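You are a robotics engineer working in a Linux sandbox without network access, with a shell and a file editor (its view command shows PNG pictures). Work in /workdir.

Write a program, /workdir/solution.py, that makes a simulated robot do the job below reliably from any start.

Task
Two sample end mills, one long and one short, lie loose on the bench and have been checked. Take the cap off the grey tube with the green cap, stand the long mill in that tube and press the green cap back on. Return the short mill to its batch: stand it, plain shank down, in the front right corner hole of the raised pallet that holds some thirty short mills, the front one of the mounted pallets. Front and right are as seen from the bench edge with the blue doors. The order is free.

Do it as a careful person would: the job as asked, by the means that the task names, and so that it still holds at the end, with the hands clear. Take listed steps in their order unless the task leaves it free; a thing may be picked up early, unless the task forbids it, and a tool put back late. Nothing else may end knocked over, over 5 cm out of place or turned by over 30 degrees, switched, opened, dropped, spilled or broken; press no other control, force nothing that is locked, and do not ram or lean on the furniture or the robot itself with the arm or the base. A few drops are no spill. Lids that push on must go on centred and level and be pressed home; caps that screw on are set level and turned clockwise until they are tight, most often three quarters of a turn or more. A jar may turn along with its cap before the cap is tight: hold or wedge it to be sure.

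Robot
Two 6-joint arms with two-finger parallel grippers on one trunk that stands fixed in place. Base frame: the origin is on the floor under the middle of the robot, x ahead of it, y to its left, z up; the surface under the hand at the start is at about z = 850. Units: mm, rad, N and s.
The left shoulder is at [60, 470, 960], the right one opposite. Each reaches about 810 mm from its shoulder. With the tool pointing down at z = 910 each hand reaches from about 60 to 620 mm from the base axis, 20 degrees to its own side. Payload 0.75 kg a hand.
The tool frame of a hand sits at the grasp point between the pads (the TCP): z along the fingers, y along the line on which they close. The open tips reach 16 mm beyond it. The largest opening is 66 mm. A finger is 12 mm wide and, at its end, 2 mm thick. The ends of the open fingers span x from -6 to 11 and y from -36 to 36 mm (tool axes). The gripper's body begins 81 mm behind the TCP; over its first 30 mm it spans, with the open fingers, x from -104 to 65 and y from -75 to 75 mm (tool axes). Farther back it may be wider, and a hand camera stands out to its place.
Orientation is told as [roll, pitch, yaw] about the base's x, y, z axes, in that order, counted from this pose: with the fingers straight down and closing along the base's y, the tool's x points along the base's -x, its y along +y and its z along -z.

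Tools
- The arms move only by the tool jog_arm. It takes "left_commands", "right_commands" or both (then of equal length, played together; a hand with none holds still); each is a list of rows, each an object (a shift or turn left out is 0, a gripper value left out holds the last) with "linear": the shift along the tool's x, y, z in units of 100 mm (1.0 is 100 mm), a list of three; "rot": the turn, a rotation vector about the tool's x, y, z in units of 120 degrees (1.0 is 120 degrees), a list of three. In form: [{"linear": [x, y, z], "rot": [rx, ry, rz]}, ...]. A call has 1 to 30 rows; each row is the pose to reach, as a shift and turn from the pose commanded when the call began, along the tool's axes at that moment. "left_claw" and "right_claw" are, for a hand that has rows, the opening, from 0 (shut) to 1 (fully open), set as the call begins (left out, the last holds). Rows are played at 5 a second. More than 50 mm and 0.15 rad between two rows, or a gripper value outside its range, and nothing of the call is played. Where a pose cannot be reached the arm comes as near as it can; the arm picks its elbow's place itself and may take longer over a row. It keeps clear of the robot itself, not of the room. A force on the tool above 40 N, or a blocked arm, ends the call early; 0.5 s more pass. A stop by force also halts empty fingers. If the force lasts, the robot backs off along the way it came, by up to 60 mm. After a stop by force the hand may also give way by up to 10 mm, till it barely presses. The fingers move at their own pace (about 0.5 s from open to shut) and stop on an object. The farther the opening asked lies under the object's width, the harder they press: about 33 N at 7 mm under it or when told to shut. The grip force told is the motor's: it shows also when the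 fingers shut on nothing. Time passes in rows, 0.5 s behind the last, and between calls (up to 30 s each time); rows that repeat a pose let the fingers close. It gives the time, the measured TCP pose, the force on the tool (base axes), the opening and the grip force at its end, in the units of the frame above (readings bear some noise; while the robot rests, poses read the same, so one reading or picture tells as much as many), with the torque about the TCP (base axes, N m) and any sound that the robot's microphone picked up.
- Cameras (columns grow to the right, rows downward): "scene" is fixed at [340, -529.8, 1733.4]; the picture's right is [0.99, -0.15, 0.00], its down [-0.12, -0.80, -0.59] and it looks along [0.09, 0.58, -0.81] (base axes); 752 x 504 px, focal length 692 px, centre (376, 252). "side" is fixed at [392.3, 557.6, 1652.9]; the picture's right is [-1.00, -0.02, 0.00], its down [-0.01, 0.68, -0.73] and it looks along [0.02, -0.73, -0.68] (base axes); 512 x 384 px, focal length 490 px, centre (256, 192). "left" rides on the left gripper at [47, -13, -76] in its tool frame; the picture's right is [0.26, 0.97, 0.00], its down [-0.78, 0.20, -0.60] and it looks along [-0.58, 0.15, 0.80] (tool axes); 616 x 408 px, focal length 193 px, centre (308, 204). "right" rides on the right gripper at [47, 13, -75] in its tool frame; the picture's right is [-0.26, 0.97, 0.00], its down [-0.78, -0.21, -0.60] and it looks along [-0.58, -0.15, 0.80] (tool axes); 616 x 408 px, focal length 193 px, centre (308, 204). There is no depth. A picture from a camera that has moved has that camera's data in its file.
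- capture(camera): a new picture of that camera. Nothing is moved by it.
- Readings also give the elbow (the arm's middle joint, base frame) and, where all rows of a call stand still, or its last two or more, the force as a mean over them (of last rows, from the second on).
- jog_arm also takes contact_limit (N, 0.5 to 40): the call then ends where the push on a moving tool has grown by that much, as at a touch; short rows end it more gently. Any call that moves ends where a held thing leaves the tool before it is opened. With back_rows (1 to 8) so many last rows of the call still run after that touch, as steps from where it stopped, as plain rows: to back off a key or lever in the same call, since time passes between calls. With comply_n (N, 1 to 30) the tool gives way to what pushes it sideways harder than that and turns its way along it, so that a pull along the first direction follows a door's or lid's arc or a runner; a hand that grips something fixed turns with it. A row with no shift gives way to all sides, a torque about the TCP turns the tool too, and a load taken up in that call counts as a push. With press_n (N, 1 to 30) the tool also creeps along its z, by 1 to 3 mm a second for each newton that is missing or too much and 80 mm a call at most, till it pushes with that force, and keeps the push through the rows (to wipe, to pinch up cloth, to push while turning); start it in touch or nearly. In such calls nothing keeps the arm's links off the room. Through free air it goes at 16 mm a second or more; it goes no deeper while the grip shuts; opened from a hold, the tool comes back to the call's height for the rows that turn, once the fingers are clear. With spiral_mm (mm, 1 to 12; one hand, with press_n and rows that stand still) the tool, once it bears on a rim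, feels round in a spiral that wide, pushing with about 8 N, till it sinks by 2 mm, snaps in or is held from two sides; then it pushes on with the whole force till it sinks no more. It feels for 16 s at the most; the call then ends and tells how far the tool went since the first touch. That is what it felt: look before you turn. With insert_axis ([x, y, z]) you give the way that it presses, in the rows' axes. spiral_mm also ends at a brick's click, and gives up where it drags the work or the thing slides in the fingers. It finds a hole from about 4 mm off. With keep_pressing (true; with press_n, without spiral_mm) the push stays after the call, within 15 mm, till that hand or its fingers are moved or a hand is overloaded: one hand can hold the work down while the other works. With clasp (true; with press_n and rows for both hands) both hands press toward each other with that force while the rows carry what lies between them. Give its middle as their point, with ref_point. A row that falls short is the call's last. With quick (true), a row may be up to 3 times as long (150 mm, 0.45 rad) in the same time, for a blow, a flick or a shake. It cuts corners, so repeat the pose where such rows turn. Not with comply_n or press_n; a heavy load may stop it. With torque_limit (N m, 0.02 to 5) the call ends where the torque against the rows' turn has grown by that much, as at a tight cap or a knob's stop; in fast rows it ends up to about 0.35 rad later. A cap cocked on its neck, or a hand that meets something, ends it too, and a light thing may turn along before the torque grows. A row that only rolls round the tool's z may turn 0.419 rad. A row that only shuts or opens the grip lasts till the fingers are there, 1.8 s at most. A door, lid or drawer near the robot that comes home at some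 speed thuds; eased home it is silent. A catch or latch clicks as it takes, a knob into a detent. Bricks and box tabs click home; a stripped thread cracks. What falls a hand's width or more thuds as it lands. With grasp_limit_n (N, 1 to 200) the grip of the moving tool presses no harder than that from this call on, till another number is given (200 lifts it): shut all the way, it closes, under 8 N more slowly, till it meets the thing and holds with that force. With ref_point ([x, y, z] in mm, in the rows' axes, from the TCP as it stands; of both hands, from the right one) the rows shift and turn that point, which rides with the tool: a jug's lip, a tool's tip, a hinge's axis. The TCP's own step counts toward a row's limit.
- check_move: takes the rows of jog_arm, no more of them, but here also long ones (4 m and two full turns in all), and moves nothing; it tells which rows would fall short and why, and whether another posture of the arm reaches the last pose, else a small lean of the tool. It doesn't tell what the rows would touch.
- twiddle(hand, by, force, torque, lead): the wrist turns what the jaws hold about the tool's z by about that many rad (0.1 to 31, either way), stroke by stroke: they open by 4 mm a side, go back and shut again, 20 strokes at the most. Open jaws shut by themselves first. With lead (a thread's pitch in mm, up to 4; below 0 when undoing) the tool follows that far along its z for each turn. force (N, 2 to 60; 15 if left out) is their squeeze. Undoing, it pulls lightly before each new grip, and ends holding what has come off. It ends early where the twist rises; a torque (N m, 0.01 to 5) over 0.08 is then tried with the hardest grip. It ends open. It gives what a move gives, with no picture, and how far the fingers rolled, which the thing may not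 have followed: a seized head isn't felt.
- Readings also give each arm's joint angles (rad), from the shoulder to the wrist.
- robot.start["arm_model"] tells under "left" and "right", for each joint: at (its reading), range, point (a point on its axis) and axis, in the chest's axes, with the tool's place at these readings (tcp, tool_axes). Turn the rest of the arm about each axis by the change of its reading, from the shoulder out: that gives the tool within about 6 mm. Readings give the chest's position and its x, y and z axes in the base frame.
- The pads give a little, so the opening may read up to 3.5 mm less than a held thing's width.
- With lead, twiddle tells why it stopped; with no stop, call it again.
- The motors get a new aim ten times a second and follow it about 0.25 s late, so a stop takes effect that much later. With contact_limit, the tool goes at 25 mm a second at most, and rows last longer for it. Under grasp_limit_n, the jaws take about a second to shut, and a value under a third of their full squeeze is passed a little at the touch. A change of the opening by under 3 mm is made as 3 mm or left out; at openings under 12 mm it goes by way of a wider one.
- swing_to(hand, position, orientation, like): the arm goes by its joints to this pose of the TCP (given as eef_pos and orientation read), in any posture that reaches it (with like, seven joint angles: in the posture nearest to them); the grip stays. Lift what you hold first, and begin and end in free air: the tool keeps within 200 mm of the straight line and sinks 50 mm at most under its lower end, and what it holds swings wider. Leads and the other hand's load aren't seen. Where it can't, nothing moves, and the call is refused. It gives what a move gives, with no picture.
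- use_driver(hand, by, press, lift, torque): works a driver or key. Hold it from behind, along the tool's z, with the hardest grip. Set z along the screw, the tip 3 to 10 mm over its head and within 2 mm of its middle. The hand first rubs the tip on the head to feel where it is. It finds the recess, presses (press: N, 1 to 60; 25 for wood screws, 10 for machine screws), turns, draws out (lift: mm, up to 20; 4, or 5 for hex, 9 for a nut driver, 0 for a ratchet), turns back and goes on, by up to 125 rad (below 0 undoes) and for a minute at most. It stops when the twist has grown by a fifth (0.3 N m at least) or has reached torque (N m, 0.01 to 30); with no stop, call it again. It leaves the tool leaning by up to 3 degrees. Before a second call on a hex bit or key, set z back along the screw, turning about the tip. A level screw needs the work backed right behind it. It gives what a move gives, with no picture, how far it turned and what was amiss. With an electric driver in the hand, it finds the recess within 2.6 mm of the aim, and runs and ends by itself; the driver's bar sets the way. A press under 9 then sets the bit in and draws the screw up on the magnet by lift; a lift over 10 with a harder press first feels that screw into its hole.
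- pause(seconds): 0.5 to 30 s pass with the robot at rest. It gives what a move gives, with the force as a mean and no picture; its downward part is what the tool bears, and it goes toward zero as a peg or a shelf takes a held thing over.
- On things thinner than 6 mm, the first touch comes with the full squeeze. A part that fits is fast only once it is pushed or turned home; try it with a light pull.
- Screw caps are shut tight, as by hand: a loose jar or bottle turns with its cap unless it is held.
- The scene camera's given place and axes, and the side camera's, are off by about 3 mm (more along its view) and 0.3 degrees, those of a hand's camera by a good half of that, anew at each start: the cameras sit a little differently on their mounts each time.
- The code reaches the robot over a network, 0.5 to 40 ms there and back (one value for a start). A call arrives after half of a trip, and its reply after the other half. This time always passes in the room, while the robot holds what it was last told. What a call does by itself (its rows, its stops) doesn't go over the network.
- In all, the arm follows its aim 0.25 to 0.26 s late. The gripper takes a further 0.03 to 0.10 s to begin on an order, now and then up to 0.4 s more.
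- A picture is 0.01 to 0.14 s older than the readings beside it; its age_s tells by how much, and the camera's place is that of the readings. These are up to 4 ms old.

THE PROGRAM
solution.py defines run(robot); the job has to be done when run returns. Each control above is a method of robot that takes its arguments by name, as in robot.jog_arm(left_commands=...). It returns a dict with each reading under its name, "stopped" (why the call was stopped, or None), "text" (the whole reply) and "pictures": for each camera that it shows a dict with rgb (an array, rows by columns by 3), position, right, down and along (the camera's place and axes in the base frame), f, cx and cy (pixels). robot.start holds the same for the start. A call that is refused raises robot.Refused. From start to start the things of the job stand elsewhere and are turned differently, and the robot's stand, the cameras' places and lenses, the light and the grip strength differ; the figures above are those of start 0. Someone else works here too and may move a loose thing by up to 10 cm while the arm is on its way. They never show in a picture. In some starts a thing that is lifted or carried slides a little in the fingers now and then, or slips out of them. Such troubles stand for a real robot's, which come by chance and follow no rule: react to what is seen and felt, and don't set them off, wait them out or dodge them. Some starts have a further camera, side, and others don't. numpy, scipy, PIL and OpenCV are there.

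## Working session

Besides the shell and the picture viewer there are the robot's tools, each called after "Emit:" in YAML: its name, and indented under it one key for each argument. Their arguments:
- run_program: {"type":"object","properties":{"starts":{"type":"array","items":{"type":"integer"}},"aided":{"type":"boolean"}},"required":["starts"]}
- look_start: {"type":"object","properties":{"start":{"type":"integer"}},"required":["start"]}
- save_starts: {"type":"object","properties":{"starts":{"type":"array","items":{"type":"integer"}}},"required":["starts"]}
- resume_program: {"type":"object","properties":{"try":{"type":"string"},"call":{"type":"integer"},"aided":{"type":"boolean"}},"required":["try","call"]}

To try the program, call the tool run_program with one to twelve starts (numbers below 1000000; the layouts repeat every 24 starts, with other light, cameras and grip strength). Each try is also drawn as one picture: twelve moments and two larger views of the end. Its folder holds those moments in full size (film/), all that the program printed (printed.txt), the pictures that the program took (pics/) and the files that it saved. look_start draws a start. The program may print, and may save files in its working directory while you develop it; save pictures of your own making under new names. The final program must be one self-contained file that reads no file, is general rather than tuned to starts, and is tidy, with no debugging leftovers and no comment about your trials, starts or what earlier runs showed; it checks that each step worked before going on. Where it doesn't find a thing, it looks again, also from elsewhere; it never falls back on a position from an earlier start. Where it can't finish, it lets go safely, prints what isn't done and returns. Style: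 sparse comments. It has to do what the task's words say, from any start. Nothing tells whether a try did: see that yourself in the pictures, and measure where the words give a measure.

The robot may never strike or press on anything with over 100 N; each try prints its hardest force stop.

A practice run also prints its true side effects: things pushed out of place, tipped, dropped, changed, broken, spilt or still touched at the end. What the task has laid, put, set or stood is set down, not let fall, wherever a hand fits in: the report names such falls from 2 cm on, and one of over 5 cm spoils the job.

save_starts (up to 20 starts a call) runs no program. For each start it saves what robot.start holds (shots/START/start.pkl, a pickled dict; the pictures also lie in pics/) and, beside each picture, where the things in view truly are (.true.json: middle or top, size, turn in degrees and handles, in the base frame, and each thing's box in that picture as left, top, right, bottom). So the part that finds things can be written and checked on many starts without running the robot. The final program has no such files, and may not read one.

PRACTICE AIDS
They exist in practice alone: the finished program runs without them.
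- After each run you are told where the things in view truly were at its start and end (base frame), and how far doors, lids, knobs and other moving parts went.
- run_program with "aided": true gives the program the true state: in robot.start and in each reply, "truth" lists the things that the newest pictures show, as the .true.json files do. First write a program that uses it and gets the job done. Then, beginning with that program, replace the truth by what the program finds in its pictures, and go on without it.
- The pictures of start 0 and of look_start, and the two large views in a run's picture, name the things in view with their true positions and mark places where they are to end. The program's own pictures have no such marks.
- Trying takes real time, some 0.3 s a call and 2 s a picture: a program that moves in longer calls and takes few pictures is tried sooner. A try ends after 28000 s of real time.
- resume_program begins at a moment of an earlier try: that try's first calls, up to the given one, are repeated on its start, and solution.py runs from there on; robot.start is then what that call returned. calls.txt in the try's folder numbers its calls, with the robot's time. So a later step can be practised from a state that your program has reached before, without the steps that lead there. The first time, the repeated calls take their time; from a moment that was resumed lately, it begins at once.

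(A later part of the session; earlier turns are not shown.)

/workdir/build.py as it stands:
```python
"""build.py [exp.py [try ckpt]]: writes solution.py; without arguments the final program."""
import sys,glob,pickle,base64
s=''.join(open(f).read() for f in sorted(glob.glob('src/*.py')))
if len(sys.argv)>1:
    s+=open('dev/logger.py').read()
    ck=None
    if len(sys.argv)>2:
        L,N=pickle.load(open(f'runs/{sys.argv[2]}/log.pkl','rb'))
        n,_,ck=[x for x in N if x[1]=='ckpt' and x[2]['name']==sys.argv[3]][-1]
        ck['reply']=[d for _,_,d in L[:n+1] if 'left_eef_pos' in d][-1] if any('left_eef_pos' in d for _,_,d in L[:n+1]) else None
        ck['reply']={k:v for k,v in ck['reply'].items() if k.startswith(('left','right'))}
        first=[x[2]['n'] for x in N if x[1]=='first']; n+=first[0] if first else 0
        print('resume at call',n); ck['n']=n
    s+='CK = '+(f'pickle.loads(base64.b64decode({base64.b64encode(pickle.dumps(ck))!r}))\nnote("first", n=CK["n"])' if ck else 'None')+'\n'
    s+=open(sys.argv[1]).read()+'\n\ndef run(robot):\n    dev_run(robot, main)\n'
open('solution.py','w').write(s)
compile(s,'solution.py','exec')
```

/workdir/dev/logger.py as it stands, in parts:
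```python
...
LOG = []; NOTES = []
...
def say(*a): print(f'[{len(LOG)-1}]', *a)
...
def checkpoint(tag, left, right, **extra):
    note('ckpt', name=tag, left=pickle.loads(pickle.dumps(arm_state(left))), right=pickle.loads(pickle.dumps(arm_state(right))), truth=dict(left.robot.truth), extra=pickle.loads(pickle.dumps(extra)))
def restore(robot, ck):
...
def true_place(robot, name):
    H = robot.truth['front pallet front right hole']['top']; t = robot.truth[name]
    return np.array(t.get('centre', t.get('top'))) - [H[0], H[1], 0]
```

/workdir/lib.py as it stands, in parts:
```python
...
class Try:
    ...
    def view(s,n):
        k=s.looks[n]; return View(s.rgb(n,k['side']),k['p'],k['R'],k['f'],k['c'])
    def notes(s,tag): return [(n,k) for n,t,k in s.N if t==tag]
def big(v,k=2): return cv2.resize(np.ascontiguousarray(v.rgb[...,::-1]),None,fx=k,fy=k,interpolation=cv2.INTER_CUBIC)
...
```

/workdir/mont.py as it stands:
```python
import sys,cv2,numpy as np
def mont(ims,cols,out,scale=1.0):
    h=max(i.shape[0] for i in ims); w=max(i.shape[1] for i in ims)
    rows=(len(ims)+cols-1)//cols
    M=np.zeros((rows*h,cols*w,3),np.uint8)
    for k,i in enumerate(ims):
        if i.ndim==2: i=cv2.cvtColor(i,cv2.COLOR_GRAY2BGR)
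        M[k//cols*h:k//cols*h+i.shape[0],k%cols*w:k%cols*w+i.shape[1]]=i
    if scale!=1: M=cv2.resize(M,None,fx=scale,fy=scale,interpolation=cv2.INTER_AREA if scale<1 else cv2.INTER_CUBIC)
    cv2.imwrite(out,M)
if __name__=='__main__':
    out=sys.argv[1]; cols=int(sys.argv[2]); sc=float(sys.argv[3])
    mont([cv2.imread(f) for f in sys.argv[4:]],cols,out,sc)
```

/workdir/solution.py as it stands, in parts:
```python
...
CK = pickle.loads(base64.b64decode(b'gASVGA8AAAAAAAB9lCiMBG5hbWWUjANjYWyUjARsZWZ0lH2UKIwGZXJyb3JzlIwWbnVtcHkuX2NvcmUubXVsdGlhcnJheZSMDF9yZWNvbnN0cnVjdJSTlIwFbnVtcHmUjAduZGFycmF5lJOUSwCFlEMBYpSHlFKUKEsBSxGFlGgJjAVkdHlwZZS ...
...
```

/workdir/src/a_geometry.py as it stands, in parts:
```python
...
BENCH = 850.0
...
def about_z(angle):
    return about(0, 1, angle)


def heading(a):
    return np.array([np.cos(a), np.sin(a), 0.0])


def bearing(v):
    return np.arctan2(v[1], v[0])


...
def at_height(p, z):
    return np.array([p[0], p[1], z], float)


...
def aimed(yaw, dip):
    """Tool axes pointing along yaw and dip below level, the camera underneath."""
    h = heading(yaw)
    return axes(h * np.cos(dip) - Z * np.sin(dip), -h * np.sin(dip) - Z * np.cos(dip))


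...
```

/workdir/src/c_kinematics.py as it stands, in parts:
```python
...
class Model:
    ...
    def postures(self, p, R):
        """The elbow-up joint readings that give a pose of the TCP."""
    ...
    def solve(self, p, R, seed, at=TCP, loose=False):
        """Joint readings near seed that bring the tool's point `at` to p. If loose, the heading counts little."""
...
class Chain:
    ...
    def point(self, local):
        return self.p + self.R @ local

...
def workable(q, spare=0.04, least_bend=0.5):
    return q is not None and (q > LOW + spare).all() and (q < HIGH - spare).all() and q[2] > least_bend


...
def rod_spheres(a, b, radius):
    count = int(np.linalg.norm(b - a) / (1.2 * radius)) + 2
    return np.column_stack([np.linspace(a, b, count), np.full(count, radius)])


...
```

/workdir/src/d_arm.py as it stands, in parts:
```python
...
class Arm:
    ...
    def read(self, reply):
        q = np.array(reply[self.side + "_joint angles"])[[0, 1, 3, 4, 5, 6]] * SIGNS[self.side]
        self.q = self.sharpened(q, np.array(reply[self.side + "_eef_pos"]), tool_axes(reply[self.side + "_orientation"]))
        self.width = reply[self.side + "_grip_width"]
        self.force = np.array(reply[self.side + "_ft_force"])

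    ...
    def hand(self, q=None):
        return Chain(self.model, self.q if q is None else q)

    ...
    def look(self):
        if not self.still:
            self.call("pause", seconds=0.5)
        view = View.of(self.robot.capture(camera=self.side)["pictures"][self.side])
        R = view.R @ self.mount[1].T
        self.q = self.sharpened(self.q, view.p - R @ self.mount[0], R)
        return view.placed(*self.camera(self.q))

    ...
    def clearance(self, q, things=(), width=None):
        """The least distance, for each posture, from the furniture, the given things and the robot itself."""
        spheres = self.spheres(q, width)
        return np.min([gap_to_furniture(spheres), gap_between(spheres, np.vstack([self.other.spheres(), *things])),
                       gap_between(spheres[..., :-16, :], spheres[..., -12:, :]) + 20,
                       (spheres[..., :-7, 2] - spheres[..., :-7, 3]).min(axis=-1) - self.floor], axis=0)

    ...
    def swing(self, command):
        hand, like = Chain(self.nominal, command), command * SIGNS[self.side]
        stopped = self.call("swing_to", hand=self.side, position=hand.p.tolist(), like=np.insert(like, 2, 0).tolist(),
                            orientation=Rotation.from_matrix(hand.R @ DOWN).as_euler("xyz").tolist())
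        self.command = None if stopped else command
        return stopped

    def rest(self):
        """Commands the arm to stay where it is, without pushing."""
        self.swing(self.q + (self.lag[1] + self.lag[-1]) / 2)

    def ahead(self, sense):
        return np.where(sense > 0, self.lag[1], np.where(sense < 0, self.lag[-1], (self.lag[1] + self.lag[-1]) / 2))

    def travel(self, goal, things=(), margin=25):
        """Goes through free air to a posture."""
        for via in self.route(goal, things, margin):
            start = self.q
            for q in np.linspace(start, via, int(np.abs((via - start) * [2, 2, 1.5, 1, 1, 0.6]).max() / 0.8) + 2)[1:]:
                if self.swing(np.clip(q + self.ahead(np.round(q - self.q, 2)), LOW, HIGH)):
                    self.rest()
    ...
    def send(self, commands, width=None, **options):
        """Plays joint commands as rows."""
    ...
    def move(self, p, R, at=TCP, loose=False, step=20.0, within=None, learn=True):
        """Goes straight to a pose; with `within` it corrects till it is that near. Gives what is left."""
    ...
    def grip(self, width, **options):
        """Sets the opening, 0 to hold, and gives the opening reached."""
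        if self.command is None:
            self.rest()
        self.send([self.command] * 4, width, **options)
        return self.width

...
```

Emit:
resume_program:
  try: "007_start7"
  call: 201
  aided: true

```text
start 7: the program ran to its end; ended at 301 s after 74 calls; force stops 0; side effects: sample is still touched; picture: runs/008_start7/film.png
truly, at the start (base frame, mm): long tool tube middle [384.0, -17.0, 917.0], turned -22.0 degrees; long sample mill middle [391.0, 150.0, 855.0], turned -90.0 degrees; tube top [384.0, -17.0, 854.0], turned -22.0 degrees; short sample mill middle [410.0, -120.0, 855.0], turned -90.0 degrees; front pallet front right hole top [681.0, -107.0, 977.0], turned -90.0 degrees; tube cap middle [384.0, -17.0, 980.0], turned -22.0 degrees; short end mill middle [681.0, -47.0, 1021.0], turned 157.0 degrees; short end mill middle [681.0, -27.0, 1021.0], turned -108.0 degrees; short end mill middle [681.0, -7.0, 1021.0], turned 136.0 degrees
truly, at the end (base frame, mm): long tool tube middle [384.0, -17.0, 917.0], turned -22.0 degrees; long sample mill middle [391.0, 150.0, 855.0], turned -90.0 degrees; tube top [384.0, -17.0, 854.0], turned -22.0 degrees; short sample mill middle [681.0, -107.0, 1022.0], turned 109.0 degrees; front pallet front right hole top [681.0, -107.0, 977.0], turned -90.0 degrees; short end mill middle [681.0, -47.0, 1021.0], turned 157.0 degrees; short end mill middle [701.0, -46.0, 1021.0], turned -174.0 degrees; short end mill middle [721.0, -47.0, 1021.0], turned -128.0 degrees; short end mill middle [681.0, -27.0, 1021.0], turned -108.0 degrees; short end mill middle [741.0, -67.0, 1021.0], turned 159.0 degrees; short end mill middle [681.0, -7.0, 1021.0], turned 136.0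 degrees; short end mill middle [701.0, -27.0, 1021.0], turned 79.0 degrees; short end mill middle [741.0, -47.0, 1021.0], turned -148.0 degrees; short end mill middle [721.0, -27.0, 1021.0], turned 44.0 degrees; short end mill middle [761.0, -67.0, 1021.0], turned 13.0 degrees; short end mill middle [701.0, -7.0, 1021.0], turned 82.0 degrees
truly, parts that move: measure key slides from 0 (shut) to 4 (open) mm: -0 at the start, -0 to -0 on the way, -0 at the end; gauge probe slides from 0 (shut) to 80 (open) mm: 0 at the start, 0 to 0 on the way, 0 at the end
7 -1.9  0.4]F[3. 4. 6.]
862:[-0.6 -1.9  0. ]F[2. 3. 7.]
861:[-0.7 -1.5 -1.1]F[ 0. -0.  6.]
859:[-0.4 -1.4  0. ]F[2. 2. 6.]
858:[-0.4 -1.5  0. ]F[1. 3. 5.]
856:[-0.1 -1.3  0.3]F[2. 4. 7.]
855:[-0.4 -1.6 -0.9]F[3. 4. 6.]
853:[-0.3 -1.6  0.6]F[0. 4. 9.]
852:[-0.2 -1.4  2. ]F[ 0.  3. 11.]
850:[-0.2 -1.3  3.6]F[-2.  2. 13.]
[27] rest [-0.4 -1.3 -1.3]
[30] grip 8.7 [-0.2 -1.1 -1.3]
[35] 8.7 {'name': 'short sample mill', 'centre': [408.0, -119.0, 914.0], 'size': [10.0, 10.0, 89.0], 'yaw': -90.0, 'tilt': 89, 'foot_top_z': [908.0, 920.0]}
[35] [ 0.5  0.7  0.8 -0.   0.6 -0.1]
[41] left 90 [-0.8  0.8  0.8 -0.   0.2 -0. ] 22.423713527419054
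[54] [ 1.7 -0.5  1.1]
[57] [  -2.    1. 1062.] {'name': 'short sample mill', 'centre': [679.0, -106.0, 1062.0], 'size': [10.0, 10.0, 89.0], 'yaw': 110.0, 'tilt': 0, 'foot_top_z': [1018.0, 1107.0]}
[73] hole 1016:[-0.3 -0.3 -0.5]F[4. 4. 7.]
1013:[ 0.1 -0.3 -0.8]F[6. 3. 7.]
1010:[-0.4 -0.8 -3.2]F[7. 4. 6.]
1007:[ 0.1 -0.6 -1.9]F[4. 2. 6.]
1004:[ 0.1 -0.7 -1.3]F[6. 3. 6.]
1001:[-0.6 -0.5 -3.6]F[-2. -0.  4.]
998:[-0.6 -1.  -4.4]F[8. 5. 6.]
995:[-0.4 -0.9 -2.2]F[5. 4. 6.]
992:[-0.7 -1.5 -3.7]F[8. 5. 6.]
989:[-0.3 -1.7 -1.4]F[4. 4. 8.]
986:[-0.2 -1.5 -0.8]F[6. 3. 6.]
983:[-0.3 -1.5 -1.6]F[4. 4. 6.]
980:[-0.3 -1.4 -1.7]F[5. 4. 6.]
977:[-0.3 -1.3  0.5]F[5. 4. 7.]
974:[ 0.7 -1.   3.5]F[7. 5. 9.]
971:[ 1.5 -0.9  6.2]F[13.  7. 11.]
Traceback (most recent call last):
  File "solution.py", line 745, in dev_run
    try: main(Logger(robot))
         ~~~~^^^^^^^^^^^^^^^
  File "solution.py", line 786, in main
    right.rest(); right.look(); left.look(); say(true_place(robot,'short sample mill'))
    ~~~~~~~~~~^^
  File "solution.py", line 515, in rest
    self.swing(self.q + (self.lag[1] + self.lag[-1]) / 2)
    ~~~~~~~~~~^^^^^^^^^^^^^^^^^^^^^^^^^^^^^^^^^^^^^^^^^^^
  File "solution.py", line 508, in swing
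    stopped = self.call("swing_to", hand=self.side, position=hand.p.tolist(), like=np.insert(like, 2, 0).tolist(),
  File "solution.py", line 444, in call
    reply = getattr(self.robot, control)(**arguments)
  File "solution.py", line 723, in f
    rep = getattr(s.r, name)(**kw); s.keep(name, kw, rep); return rep
Refused: it found no way there; nothing moved
```

```bash
cd /workdir; head -12 runs/008_start7/printed.txt; cat > show.py <<'E'
from lib import *
T=Try(sys.argv[1]); sc=float(sys.argv[2]); cols=int(sys.argv[3]); ns=list(T.looks)
sel=eval('ns['+sys.argv[4]+']') if len(sys.argv)>4 and ':' in sys.argv[4] else ([int(x) for x in sys.argv[4:]] or ns)
ims=[]
for n in sel:
    im=big(T.view(n),1); cv2.putText(im,f'{n} {T.looks[n]["side"][0]}',(5,400),0,0.7,(0,255,255),2); ims.append(im)
print(sel); mont(ims,cols,'v/a.png',sc)
E
python show.py 008 0.8 3
```

```text
[4] w 29.9
[11] [0.5 0.  0.3]
[26] bench 868:[-0.7 -0.9  0.3]F[11. 15. -4.]
867:[-0.5 -1.3  1.2]F[1. 3. 7.]
865:[-0.4 -1.5  0.9]F[2. 3. 7.]
864:[-0.7 -1.9  0.4]F[3. 4. 6.]
862:[-0.6 -1.9  0. ]F[2. 3. 7.]
861:[-0.7 -1.5 -1.1]F[ 0. -0.  6.]
859:[-0.4 -1.4  0. ]F[2. 2. 6.]
858:[-0.4 -1.5  0. ]F[1. 3. 5.]
856:[-0.1 -1.3  0.3]F[2. 4. 7.]
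855:[-0.4 -1.6 -0.9]F[3. 4. 6.]
[6, 13, 29, 32, 35, 41, 49, 56, 57]
```

View /workdir/v/a.png

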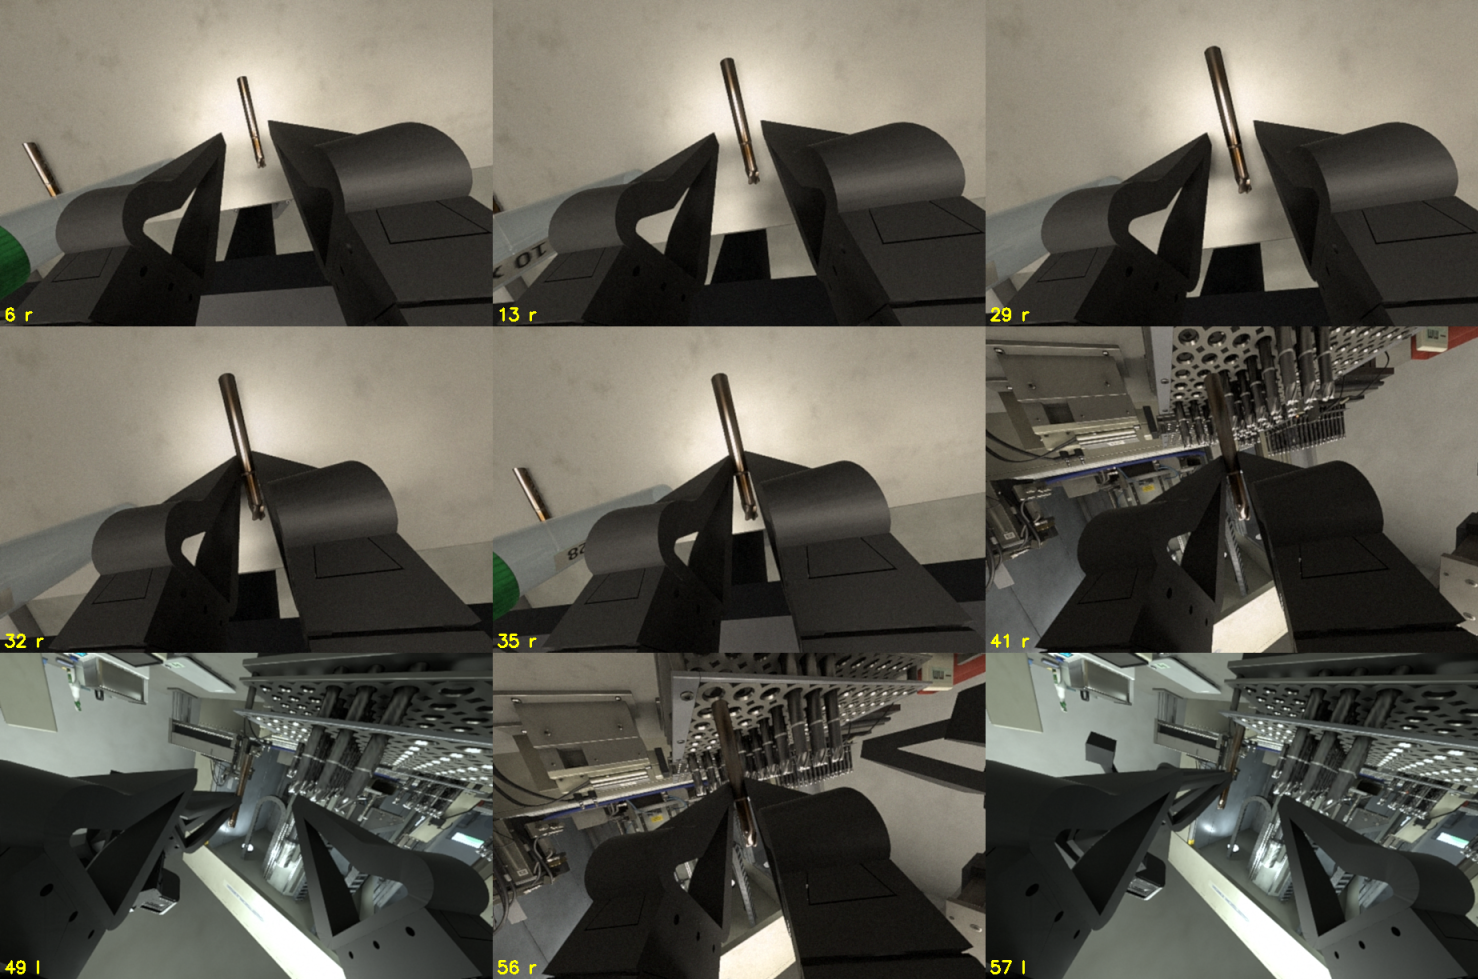

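```bash
cd /workdir; cat > t23.py <<'E'
from lib import *
T=Try('008')
for n,k in T.notes('step'):
    d=T.L[n][2]; print(n,k['tag_'],round(k['p'][2],1),k['e'],k['lag']*1000,np.array(d['right_joint angles'])[[0,1,3,4,5,6]]*1000)
print(T.L[n][2]['text'][-400:])
for n in range(49,55): print(T.L[n][0],T.L[n][2].get('right_eef_pos'),len(T.L[n][1].get('right_commands',[])))
E
python t23.py
```

```text
14 bench 868.5 [-0.7 -0.9  0.3] [ -2.6 -41.4   3.4  -2.7  -6.   -0.5] [  953.   412.  1689.  -510.   850. -1984.]
15 bench 866.9 [-0.5 -1.3  1.2] [-2.1 -1.5  2.1 -1.1 -6.2 -1. ] [  953.   412.  1691.  -513.   846. -1981.]
16 bench 865.4 [-0.4 -1.5  0.9] [-1.9 -2.4  2.2 -0.6 -6.5 -3.4] [  953.   415.  1693.  -515.   843. -1976.]
17 bench 863.9 [-0.7 -1.9  0.4] [-2.1 -1.8 -0.7  0.9 -4.6 -5.7] [  953.   417.  1698.  -518.   838. -1970.]
18 bench 862.3 [-0.6 -1.9  0. ] [-1.9 -3.1  0.2  0.9 -5.1 -7.3] [  953.   421.  1698.  -520.   834. -1967.]
19 bench 860.8 [-0.7 -1.5 -1.1] [-2.2 -6.1  1.5  0.4 -4.6 -4.3] [  953.   426.  1700.  -522.   831. -1967.]
20 bench 859.3 [-0.4 -1.4  0. ] [-1.9 -3.4  0.2  1.5 -2.7 -6.4] [  953.   426.  1700.  -525.   826. -1962.]
21 bench 857.7 [-0.4 -1.5  0. ] [-2.1 -3.9  1.4  1.3 -5.  -6.1] [  953.   429.  1702.  -527.   824. -1960.]
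22 bench 856.2 [-0.1 -1.3  0.3] [-1.8 -3.8  2.2  1.7 -4.7 -6. ] [  953.   433.  1702.  -529.   820. -1957.]
23 bench 854.7 [-0.4 -1.6 -0.9] [-2.  -5.6  0.6  2.5 -3.1 -7.8] [  953.   436.  1705.  -532.   815. -1953.]
24 bench 853.1 [-0.3 -1.6  0.6] [-2.7 -3.1  1.7  3.1 -6.5 -6. ] [  953.   436.  1705.  -534.   813. -1951.]
25 bench 851.6 [-0.2 -1.4  2. ] [-3.  -0.4  2.2  3.4 -7.7 -5.7] [  953.   438.  1707.  -536.   813. -1948.]
26 bench 850.1 [-0.2 -1.3  3.6] [ -3.6   2.4   2.7   4.3 -10.4  -5.7] [  955.   438.  1707.  -539.   812. -1946.]
58 hole 1016.0 [-0.3 -0.3 -0.5] [ -2.2 -11.9   8.1  -4.5 -14.7   1.1] [539. 654. 930. -37. 438. -68.]
59 hole 1013.0 [ 0.1 -0.3 -0.8] [ -2.  -13.1   9.1   3.3 -14.3  -0.2] [539. 656. 939. -38. 428. -68.]
60 hole 1010.0 [-0.4 -0.8 -3.2] [ -2.2 -12.5   2.4   5.5 -11.8  -2.3] [539. 656. 955. -38. 415. -68.]
61 hole 1007.0 [ 0.1 -0.6 -1.9] [ -2.2 -13.    5.6   7.  -11.7  -3.2] [539. 656. 962. -40. 407. -68.]
62 hole 1004.0 [ 0.1 -0.7 -1.3] [ -2.3 -12.9   7.4   7.6 -13.7  -4. ] [539. 658. 967. -40. 398. -68.]
63 hole 1001.0 [-0.6 -0.5 -3.6] [ -2.4 -12.5   1.    4.5 -10.3  -3.4] [539. 658. 983. -37. 386. -68.]
64 hole 998.0 [-0.6 -1.  -4.4] [ -1.8 -12.   -2.3   5.8  -8.1  -4.6] [538. 658. 995. -37. 374. -68.]
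65 hole 995.0 [-0.4 -0.9 -2.2] [ -1.9 -11.1   1.6   5.9 -10.3  -5. ] [538. 658. 998. -37. 367. -68.]
66 hole 992.0 [-0.7 -1.5 -3.7] [-1.4 -9.9 -4.7  6.3 -6.2 -5.2] [ 538.  658. 1012.  -37.  354.  -68.]
67 hole 989.0 [-0.3 -1.7 -1.4] [ -0.9  -9.    0.6   6.1 -10.9  -5.3] [ 538.  660. 1016.  -37.  349.  -68.]
68 hole 986.0 [-0.2 -1.5 -0.8] [-1.1 -8.2 -0.4  8.9 -8.3 -8.4] [ 538.  660. 1025.  -40.  339.  -65.]
69 hole 983.0 [-0.3 -1.5 -1.6] [-1.3 -8.6 -2.3  9.  -6.3 -8.9] [ 538.  661. 1033.  -40.  328.  -65.]
70 hole 980.0 [-0.3 -1.4 -1.7] [-1.4 -8.7 -2.4  9.1 -6.2 -9.1] [ 538.  663. 1040.  -40.  319.  -65.]
71 hole 977.0 [-0.3 -1.3  0.5] [-1.5 -6.9  0.5  8.8 -9.1 -8.2] [ 538.  663. 1045.  -40.  312.  -65.]
72 hole 974.0 [ 0.7 -1.   3.5] [ -1.5  -5.3   2.5  13.7  -4.4 -13.8] [ 538.  663. 1049.  -44.  300.  -59.]
73 hole 971.0 [ 1.5 -0.9  6.2] [ -1.2  -3.2   2.7  15.7   1.  -14.3] [ 538.  663. 1056.  -45.  284.  -59.]
0.777]
right_ft_force: [13.3, 7.2, 11.3]
right_moment: [-0.18, 0.42, 0.02]
right_grip_width: 8.7
right_finger_force: 33.3
right_joint angles: [0.538, 0.663, 0.0, 1.056, -0.045, 0.284, -0.059]
right_elbow: [258.9, -351.0, 1160.0]
right joints allow a turn about the tool's z of: [3.142, -2.967]
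chest position: [-0.1, -0.0, 960.1]
chest axes: [[1.0, 0.0, 0.0002], [0.0, 1.0, 0.0], [-0.0002, 0.0, 1.0]]
capture None 0
jog_arm [670.7, -107.6, 1065.6] 4
jog_arm [672.3, -108.2, 1068.8] 3
jog_arm [671.3, -108.5, 1067.1] 3
jog_arm [670.0, -108.3, 1072.9] 3
jog_arm [669.1, -107.9, 1072.4] 3
```

```bash
cd /workdir
python - <<'E'
s=open('/workdir/src/d_arm.py').read()
old=s[s.index("    def rest(self)"):s.index("    def ahead(self")]
new='''    def rest(self):
        """Commands the arm to stay where it is, without pushing."""
        command = self.q + self.ahead(np.zeros(6))
        if self.command is not None:
            self.send([command])
            return
        try:
            self.swing(command)
        except self.robot.Refused:
            pass
        self.command = command

'''
s=s.replace(old,new)
open('/workdir/src/d_arm.py','w').write(s)
E
cat > dev/x3.py <<'E'
def steps(arm, R, at, a, b, n, tag, stop=99):
    q=arm.q; out=[]; aim=arm.q; sense=np.zeros(6); robot=arm.robot
    for p in np.linspace(a,b,n+1)[1:]:
        q=arm.model.solve(p,R,q,at,loose=tag!='bench')
        moves=np.abs(q-aim)>0.0002; sense=np.where(moves,np.sign(q-aim),sense); aim=np.where(moves,q,aim)
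        c=aim+arm.ahead(sense); st=arm.send([c,c]); e=arm.hand().point(at)-p; txt=LOG[-1][2]['text']
        robot.capture(camera='scene')
        out.append(f"{p[2]:.0f}:{e}F{arm.force.round()} o{arm.other.hand().p[2]:.1f}{arm.other.force.round()} cap{true_place(robot,'tube cap')}{robot.truth['tube cap']['tilt']} tube{true_place(robot,'long tool tube')[2]} {robot.truth['long tool tube']['tilt']} {st or ''} {[l for l in txt.splitlines() if 'sound' in l] or ''}")
        if st or abs(e[2])>stop: break
    say(tag,'\n'.join(out))
def main(robot):
    left,right=restore(robot,CK); left.floor=right.floor=BENCH
    tube=true_place(robot,'long tool tube'); things=[rod_spheres(at_height(tube,864),at_height(tube,975),17)]
    hr=bearing(tube-right.model.shoulder); hl=bearing(tube-left.model.shoulder); at=np.array([0,0,3.])
    g=at_height(tube,945)
    R=aimed(hr+0.25,0.35)@about_z(np.pi); q=[q for q in right.model.postures(g-R[:,2]*30,R) if workable(q)]; q=min(q,key=lambda q:abs(q[3]))
    R=aimed(hr,0.35)
    q0=right.model.solve(g-heading(hr)*60,R,np.array([0.9,0.3,1.4,0,-0.3,0]),at,True); say(np.round(q0,2))
    right.travel(q0,things); right.look()
    say(right.move(g,R,at,True,within=1)); right.look()
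    say('w',right.grip(0),right.hand().point(at)-g); right.look(); say(robot.truth['long tool tube'])
    Rl=aimed(hl,0.6); al=np.array([0,0,8.]); c=at_height(tube,981)
    ql=left.model.solve(c+Z*40-heading(hl)*30,Rl,np.array([-0.9,0.3,1.4,0,0.3,0]),al,True); say(np.round(ql,2))
    left.grip(50); left.travel(ql,things); left.look()
    say(left.move(c,Rl,al,True,within=1),'clear',left.clearance(left.q)); left.look()
    say('w',left.grip(0),left.hand().point(al)-c); left.look(); right.look()
    checkpoint('both',left,right)
    steps(left,Rl,al,c,c+Z*45,15,'pull')
    left.rest(); left.look(); right.look(); say(left.width,right.width)
    checkpoint('off',left,right)
    left.move(c+Z*20,Rl,al,True,within=1); left.look(); right.look()
    steps(left,Rl,al,c+Z*20,c-Z*28,16,'press',25)
    left.rest(); left.look(); right.look()
E
python build.py dev/x3.py 007_start3 cal
```

```text
resume at call 156
```

Emit:
resume_program:
  try: "007_start3"
  call: 156
  aided: true

```text
start 3: the program ran to its end; ended at 244 s after 99 calls; force stops 0; side effects: tube is still touched; tube/cap is still touched; picture: runs/009_start3/film.png
truly, at the start (base frame, mm): long tool tube middle [396.0, 20.0, 917.0], turned -120.0 degrees; long sample mill middle [341.0, 150.0, 855.0], turned -90.0 degrees; tube top [396.0, 20.0, 854.0], turned -120.0 degrees; short sample mill middle [360.0, -120.0, 855.0], turned -90.0 degrees; front pallet front right hole top [631.0, -107.0, 977.0], turned -90.0 degrees; tube cap middle [396.0, 20.0, 980.0], turned -120.0 degrees; short end mill middle [631.0, -47.0, 1021.0], turned 157.0 degrees; short end mill middle [631.0, -27.0, 1021.0], turned -108.0 degrees; short end mill middle [631.0, -7.0, 1021.0],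 turned 136.0 degrees; short end mill middle [651.0, -46.0, 1021.0], turned -174.0 degrees; short end mill middle [651.0, -27.0, 1021.0], turned 79.0 degrees; short end mill middle [651.0, -7.0, 1021.0], turned 82.0 degrees; short end mill middle [671.0, -47.0, 1021.0], turned -128.0 degrees; short end mill middle [671.0, -27.0, 1021.0], turned 44.0 degrees; short end mill middle [671.0, -7.0, 1021.0], turned 147.0 degrees; short end mill middle [691.0, -67.0, 1021.0], turned 159.0 degrees
truly, at the end (base frame, mm): long tool tube middle [402.0, 15.0, 917.0], turned -122.0 degrees; long sample mill middle [341.0, 150.0, 855.0], turned -90.0 degrees; tube top [400.0, 15.0, 854.0], turned -122.0 degrees; short sample mill middle [360.0, -120.0, 855.0], turned -90.0 degrees; front pallet front right hole top [631.0, -107.0, 977.0], turned -90.0 degrees; tube cap middle [404.0, 13.0, 990.0], turned -122.0 degrees; short end mill middle [631.0, -7.0, 1021.0], turned 136.0 degrees; short end mill middle [631.0, -27.0, 1021.0], turned -108.0 degrees; short end mill middle [631.0, -47.0, 1021.0], turned 157.0 degrees; short end mill middle [651.0, -7.0, 1021.0], turned 82.0 degrees; short end mill middle [651.0, -27.0, 1021.0], turned 79.0 degrees; short end mill middle [651.0, -46.0, 1021.0], turned -174.0 degrees; short end mill middle [671.0, -7.0, 1021.0], turned 147.0 degrees; short end mill middle [671.0, -27.0, 1021.0], turned 44.0 degrees; short end mill middle [671.0, -47.0, 1021.0], turned -128.0 degrees; short end mill middle [691.0, -7.0, 1021.0], turned 86.0 degrees
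truly, parts that move: measure key slides from 0 (shut) to 4 (open) mm: -0 at the start, -0 to -0 on the way, -0 at the end; gauge probe slides from 0 (shut) to 80 (open) mm: 0 at the start, 0 to 0 on the way, 0 at the end
 1  
987:[ 0.3  0.2 -3. ]F[ 3. -3. -8.] o947.1[-1. -2.  0.] cap[-230.  123.  981.]1 tube917.0 1  
990:[-0.6  0.7 -5.8]F[  1.  -0. -10.] o947.2[-1. -1. -0.] cap[-231.  123.  981.]2 tube917.0 2  
993:[-0.7  0.9 -8.5]F[ -0.   2. -11.] o947.5[1. 1. 1.] cap[-231.  124.  981.]2 tube918.0 2  
996:[ -0.7   1.1 -11.1]F[ -0.   0. -12.] o947.8[-0.  0.  0.] cap[-231.  124.  981.]2 tube918.0 2  
999:[ -0.7   1.3 -13.6]F[ -1.   2. -13.] o948.3[-0. -0.  1.] cap[-231.  124.  982.]2 tube919.0 2  
1002:[ -0.7   1.4 -16.2]F[  3.   1. -14.] o948.5[-0.  1.  1.] cap[-231.  124.  982.]2 tube919.0 2  
1005:[ -0.8   1.5 -18.8]F[  3.  -1. -16.] o948.9[1. 1. 1.] cap[-231.  124.  982.]2 tube919.0 2  
1008:[ -1.1   1.6 -21.1]F[  3.  -1. -16.] o949.6[-0.  1.  3.] cap[-231.  124.  983.]2 tube920.0 2  
1011:[ -1.1   1.9 -23.3]F[  2.  -1. -18.] o950.5[-0.  0.  2.] cap[-232.  125.  984.]2 tube921.0 2  
1014:[ -1.2   2.3 -24.6]F[  2.  -2. -18.] o951.9[-1.  0.  3.] cap[-232.  125.  985.]2 tube922.0 2  
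1017:[ -1.2   2.3 -26.5]F[  5.  -1. -19.] o953.4[-0.  0.  3.] cap[-232.  125.  987.]2 tube923.0 2  
1020:[-1.6  0.  -4.5]F[ 0. -1. -9.] o952.9[1. 1. 0.] cap[-232.  123. 1012.]1 tube923.0 2  
1023:[-1.1 -0.2 -3.6]F[ 1. -0. -9.] o952.4[ 1.  0. -0.] cap[-231.  122. 1016.]1 tube923.0 2  
1026:[-1.3  0.3 -4.1]F[ 0. -1. -8.] o952.2[0. 0. 1.] cap[-232.  123. 1018.]1 tube922.0 2  
[63] 31.0 26.4
[95] press 998:[-1.2  0.4  0.1]F[-3.  4.  5.] o950.0[ 0. -1.  0.] cap[-231.  123.  994.]2 tube920.0 1  
995:[-0.5  0.1  1.9]F[-1.  2. 10.] o948.8[ 0. -1.  0.] cap[-231.  123.  993.]2 tube919.0 1  
992:[-0.2 -0.3  4. ]F[-1. -2. 10.] o948.2[ 0. -1. -1.] cap[-230.  122.  992.]2 tube918.0 1  
989:[ 0.2 -0.5  5.7]F[ 1. -1. 11.] o947.0[ 1. -0.  0.] cap[-230.  122.  991.]2 tube917.0 1  
986:[ 0.4 -0.7  8.6]F[-1.  0. 12.] o946.9[ 1. -2.  1.] cap[-230.  122.  991.]1 tube917.0 1  
983:[ 1.  -1.3 11.3]F[-1. -2. 14.] o946.9[ 0. -2.  0.] cap[-229.  121.  991.]1 tube917.0 2  
980:[ 1.3 -1.5 14.2]F[ 0. -2. 15.] o947.1[ 0. -2.  1.] cap[-229.  121.  991.]1 tube917.0 2  
977:[ 1.7 -1.9 17. ]F[-1.  1. 16.] o947.1[ 1. -2.  1.] cap[-228.  121.  991.]2 tube917.0 2  
974:[ 2.2 -2.1 19.8]F[-1.  1. 19.] o947.0[ 1. -1.  0.] cap[-228.  120.  991.]2 tube917.0 2  
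971:[ 2.6 -2.4 22.5]F[-2.  0. 20.] o947.0[ 1. -2.  1.] cap[-228.  120.  991.]2 tube917.0 2  
968:[ 2.6 -2.6 24.7]F[-2.  0. 20.] o947.0[ 2. -1.  1.] cap[-228.  120.  990.]4 tube917.0 2  
965:[ 2.9 -2.7 27.3]F[-2.  1. 21.] o947.1[ 2. -2. -0.] cap[-228.  120.  990.]4 tube917.0 2
```

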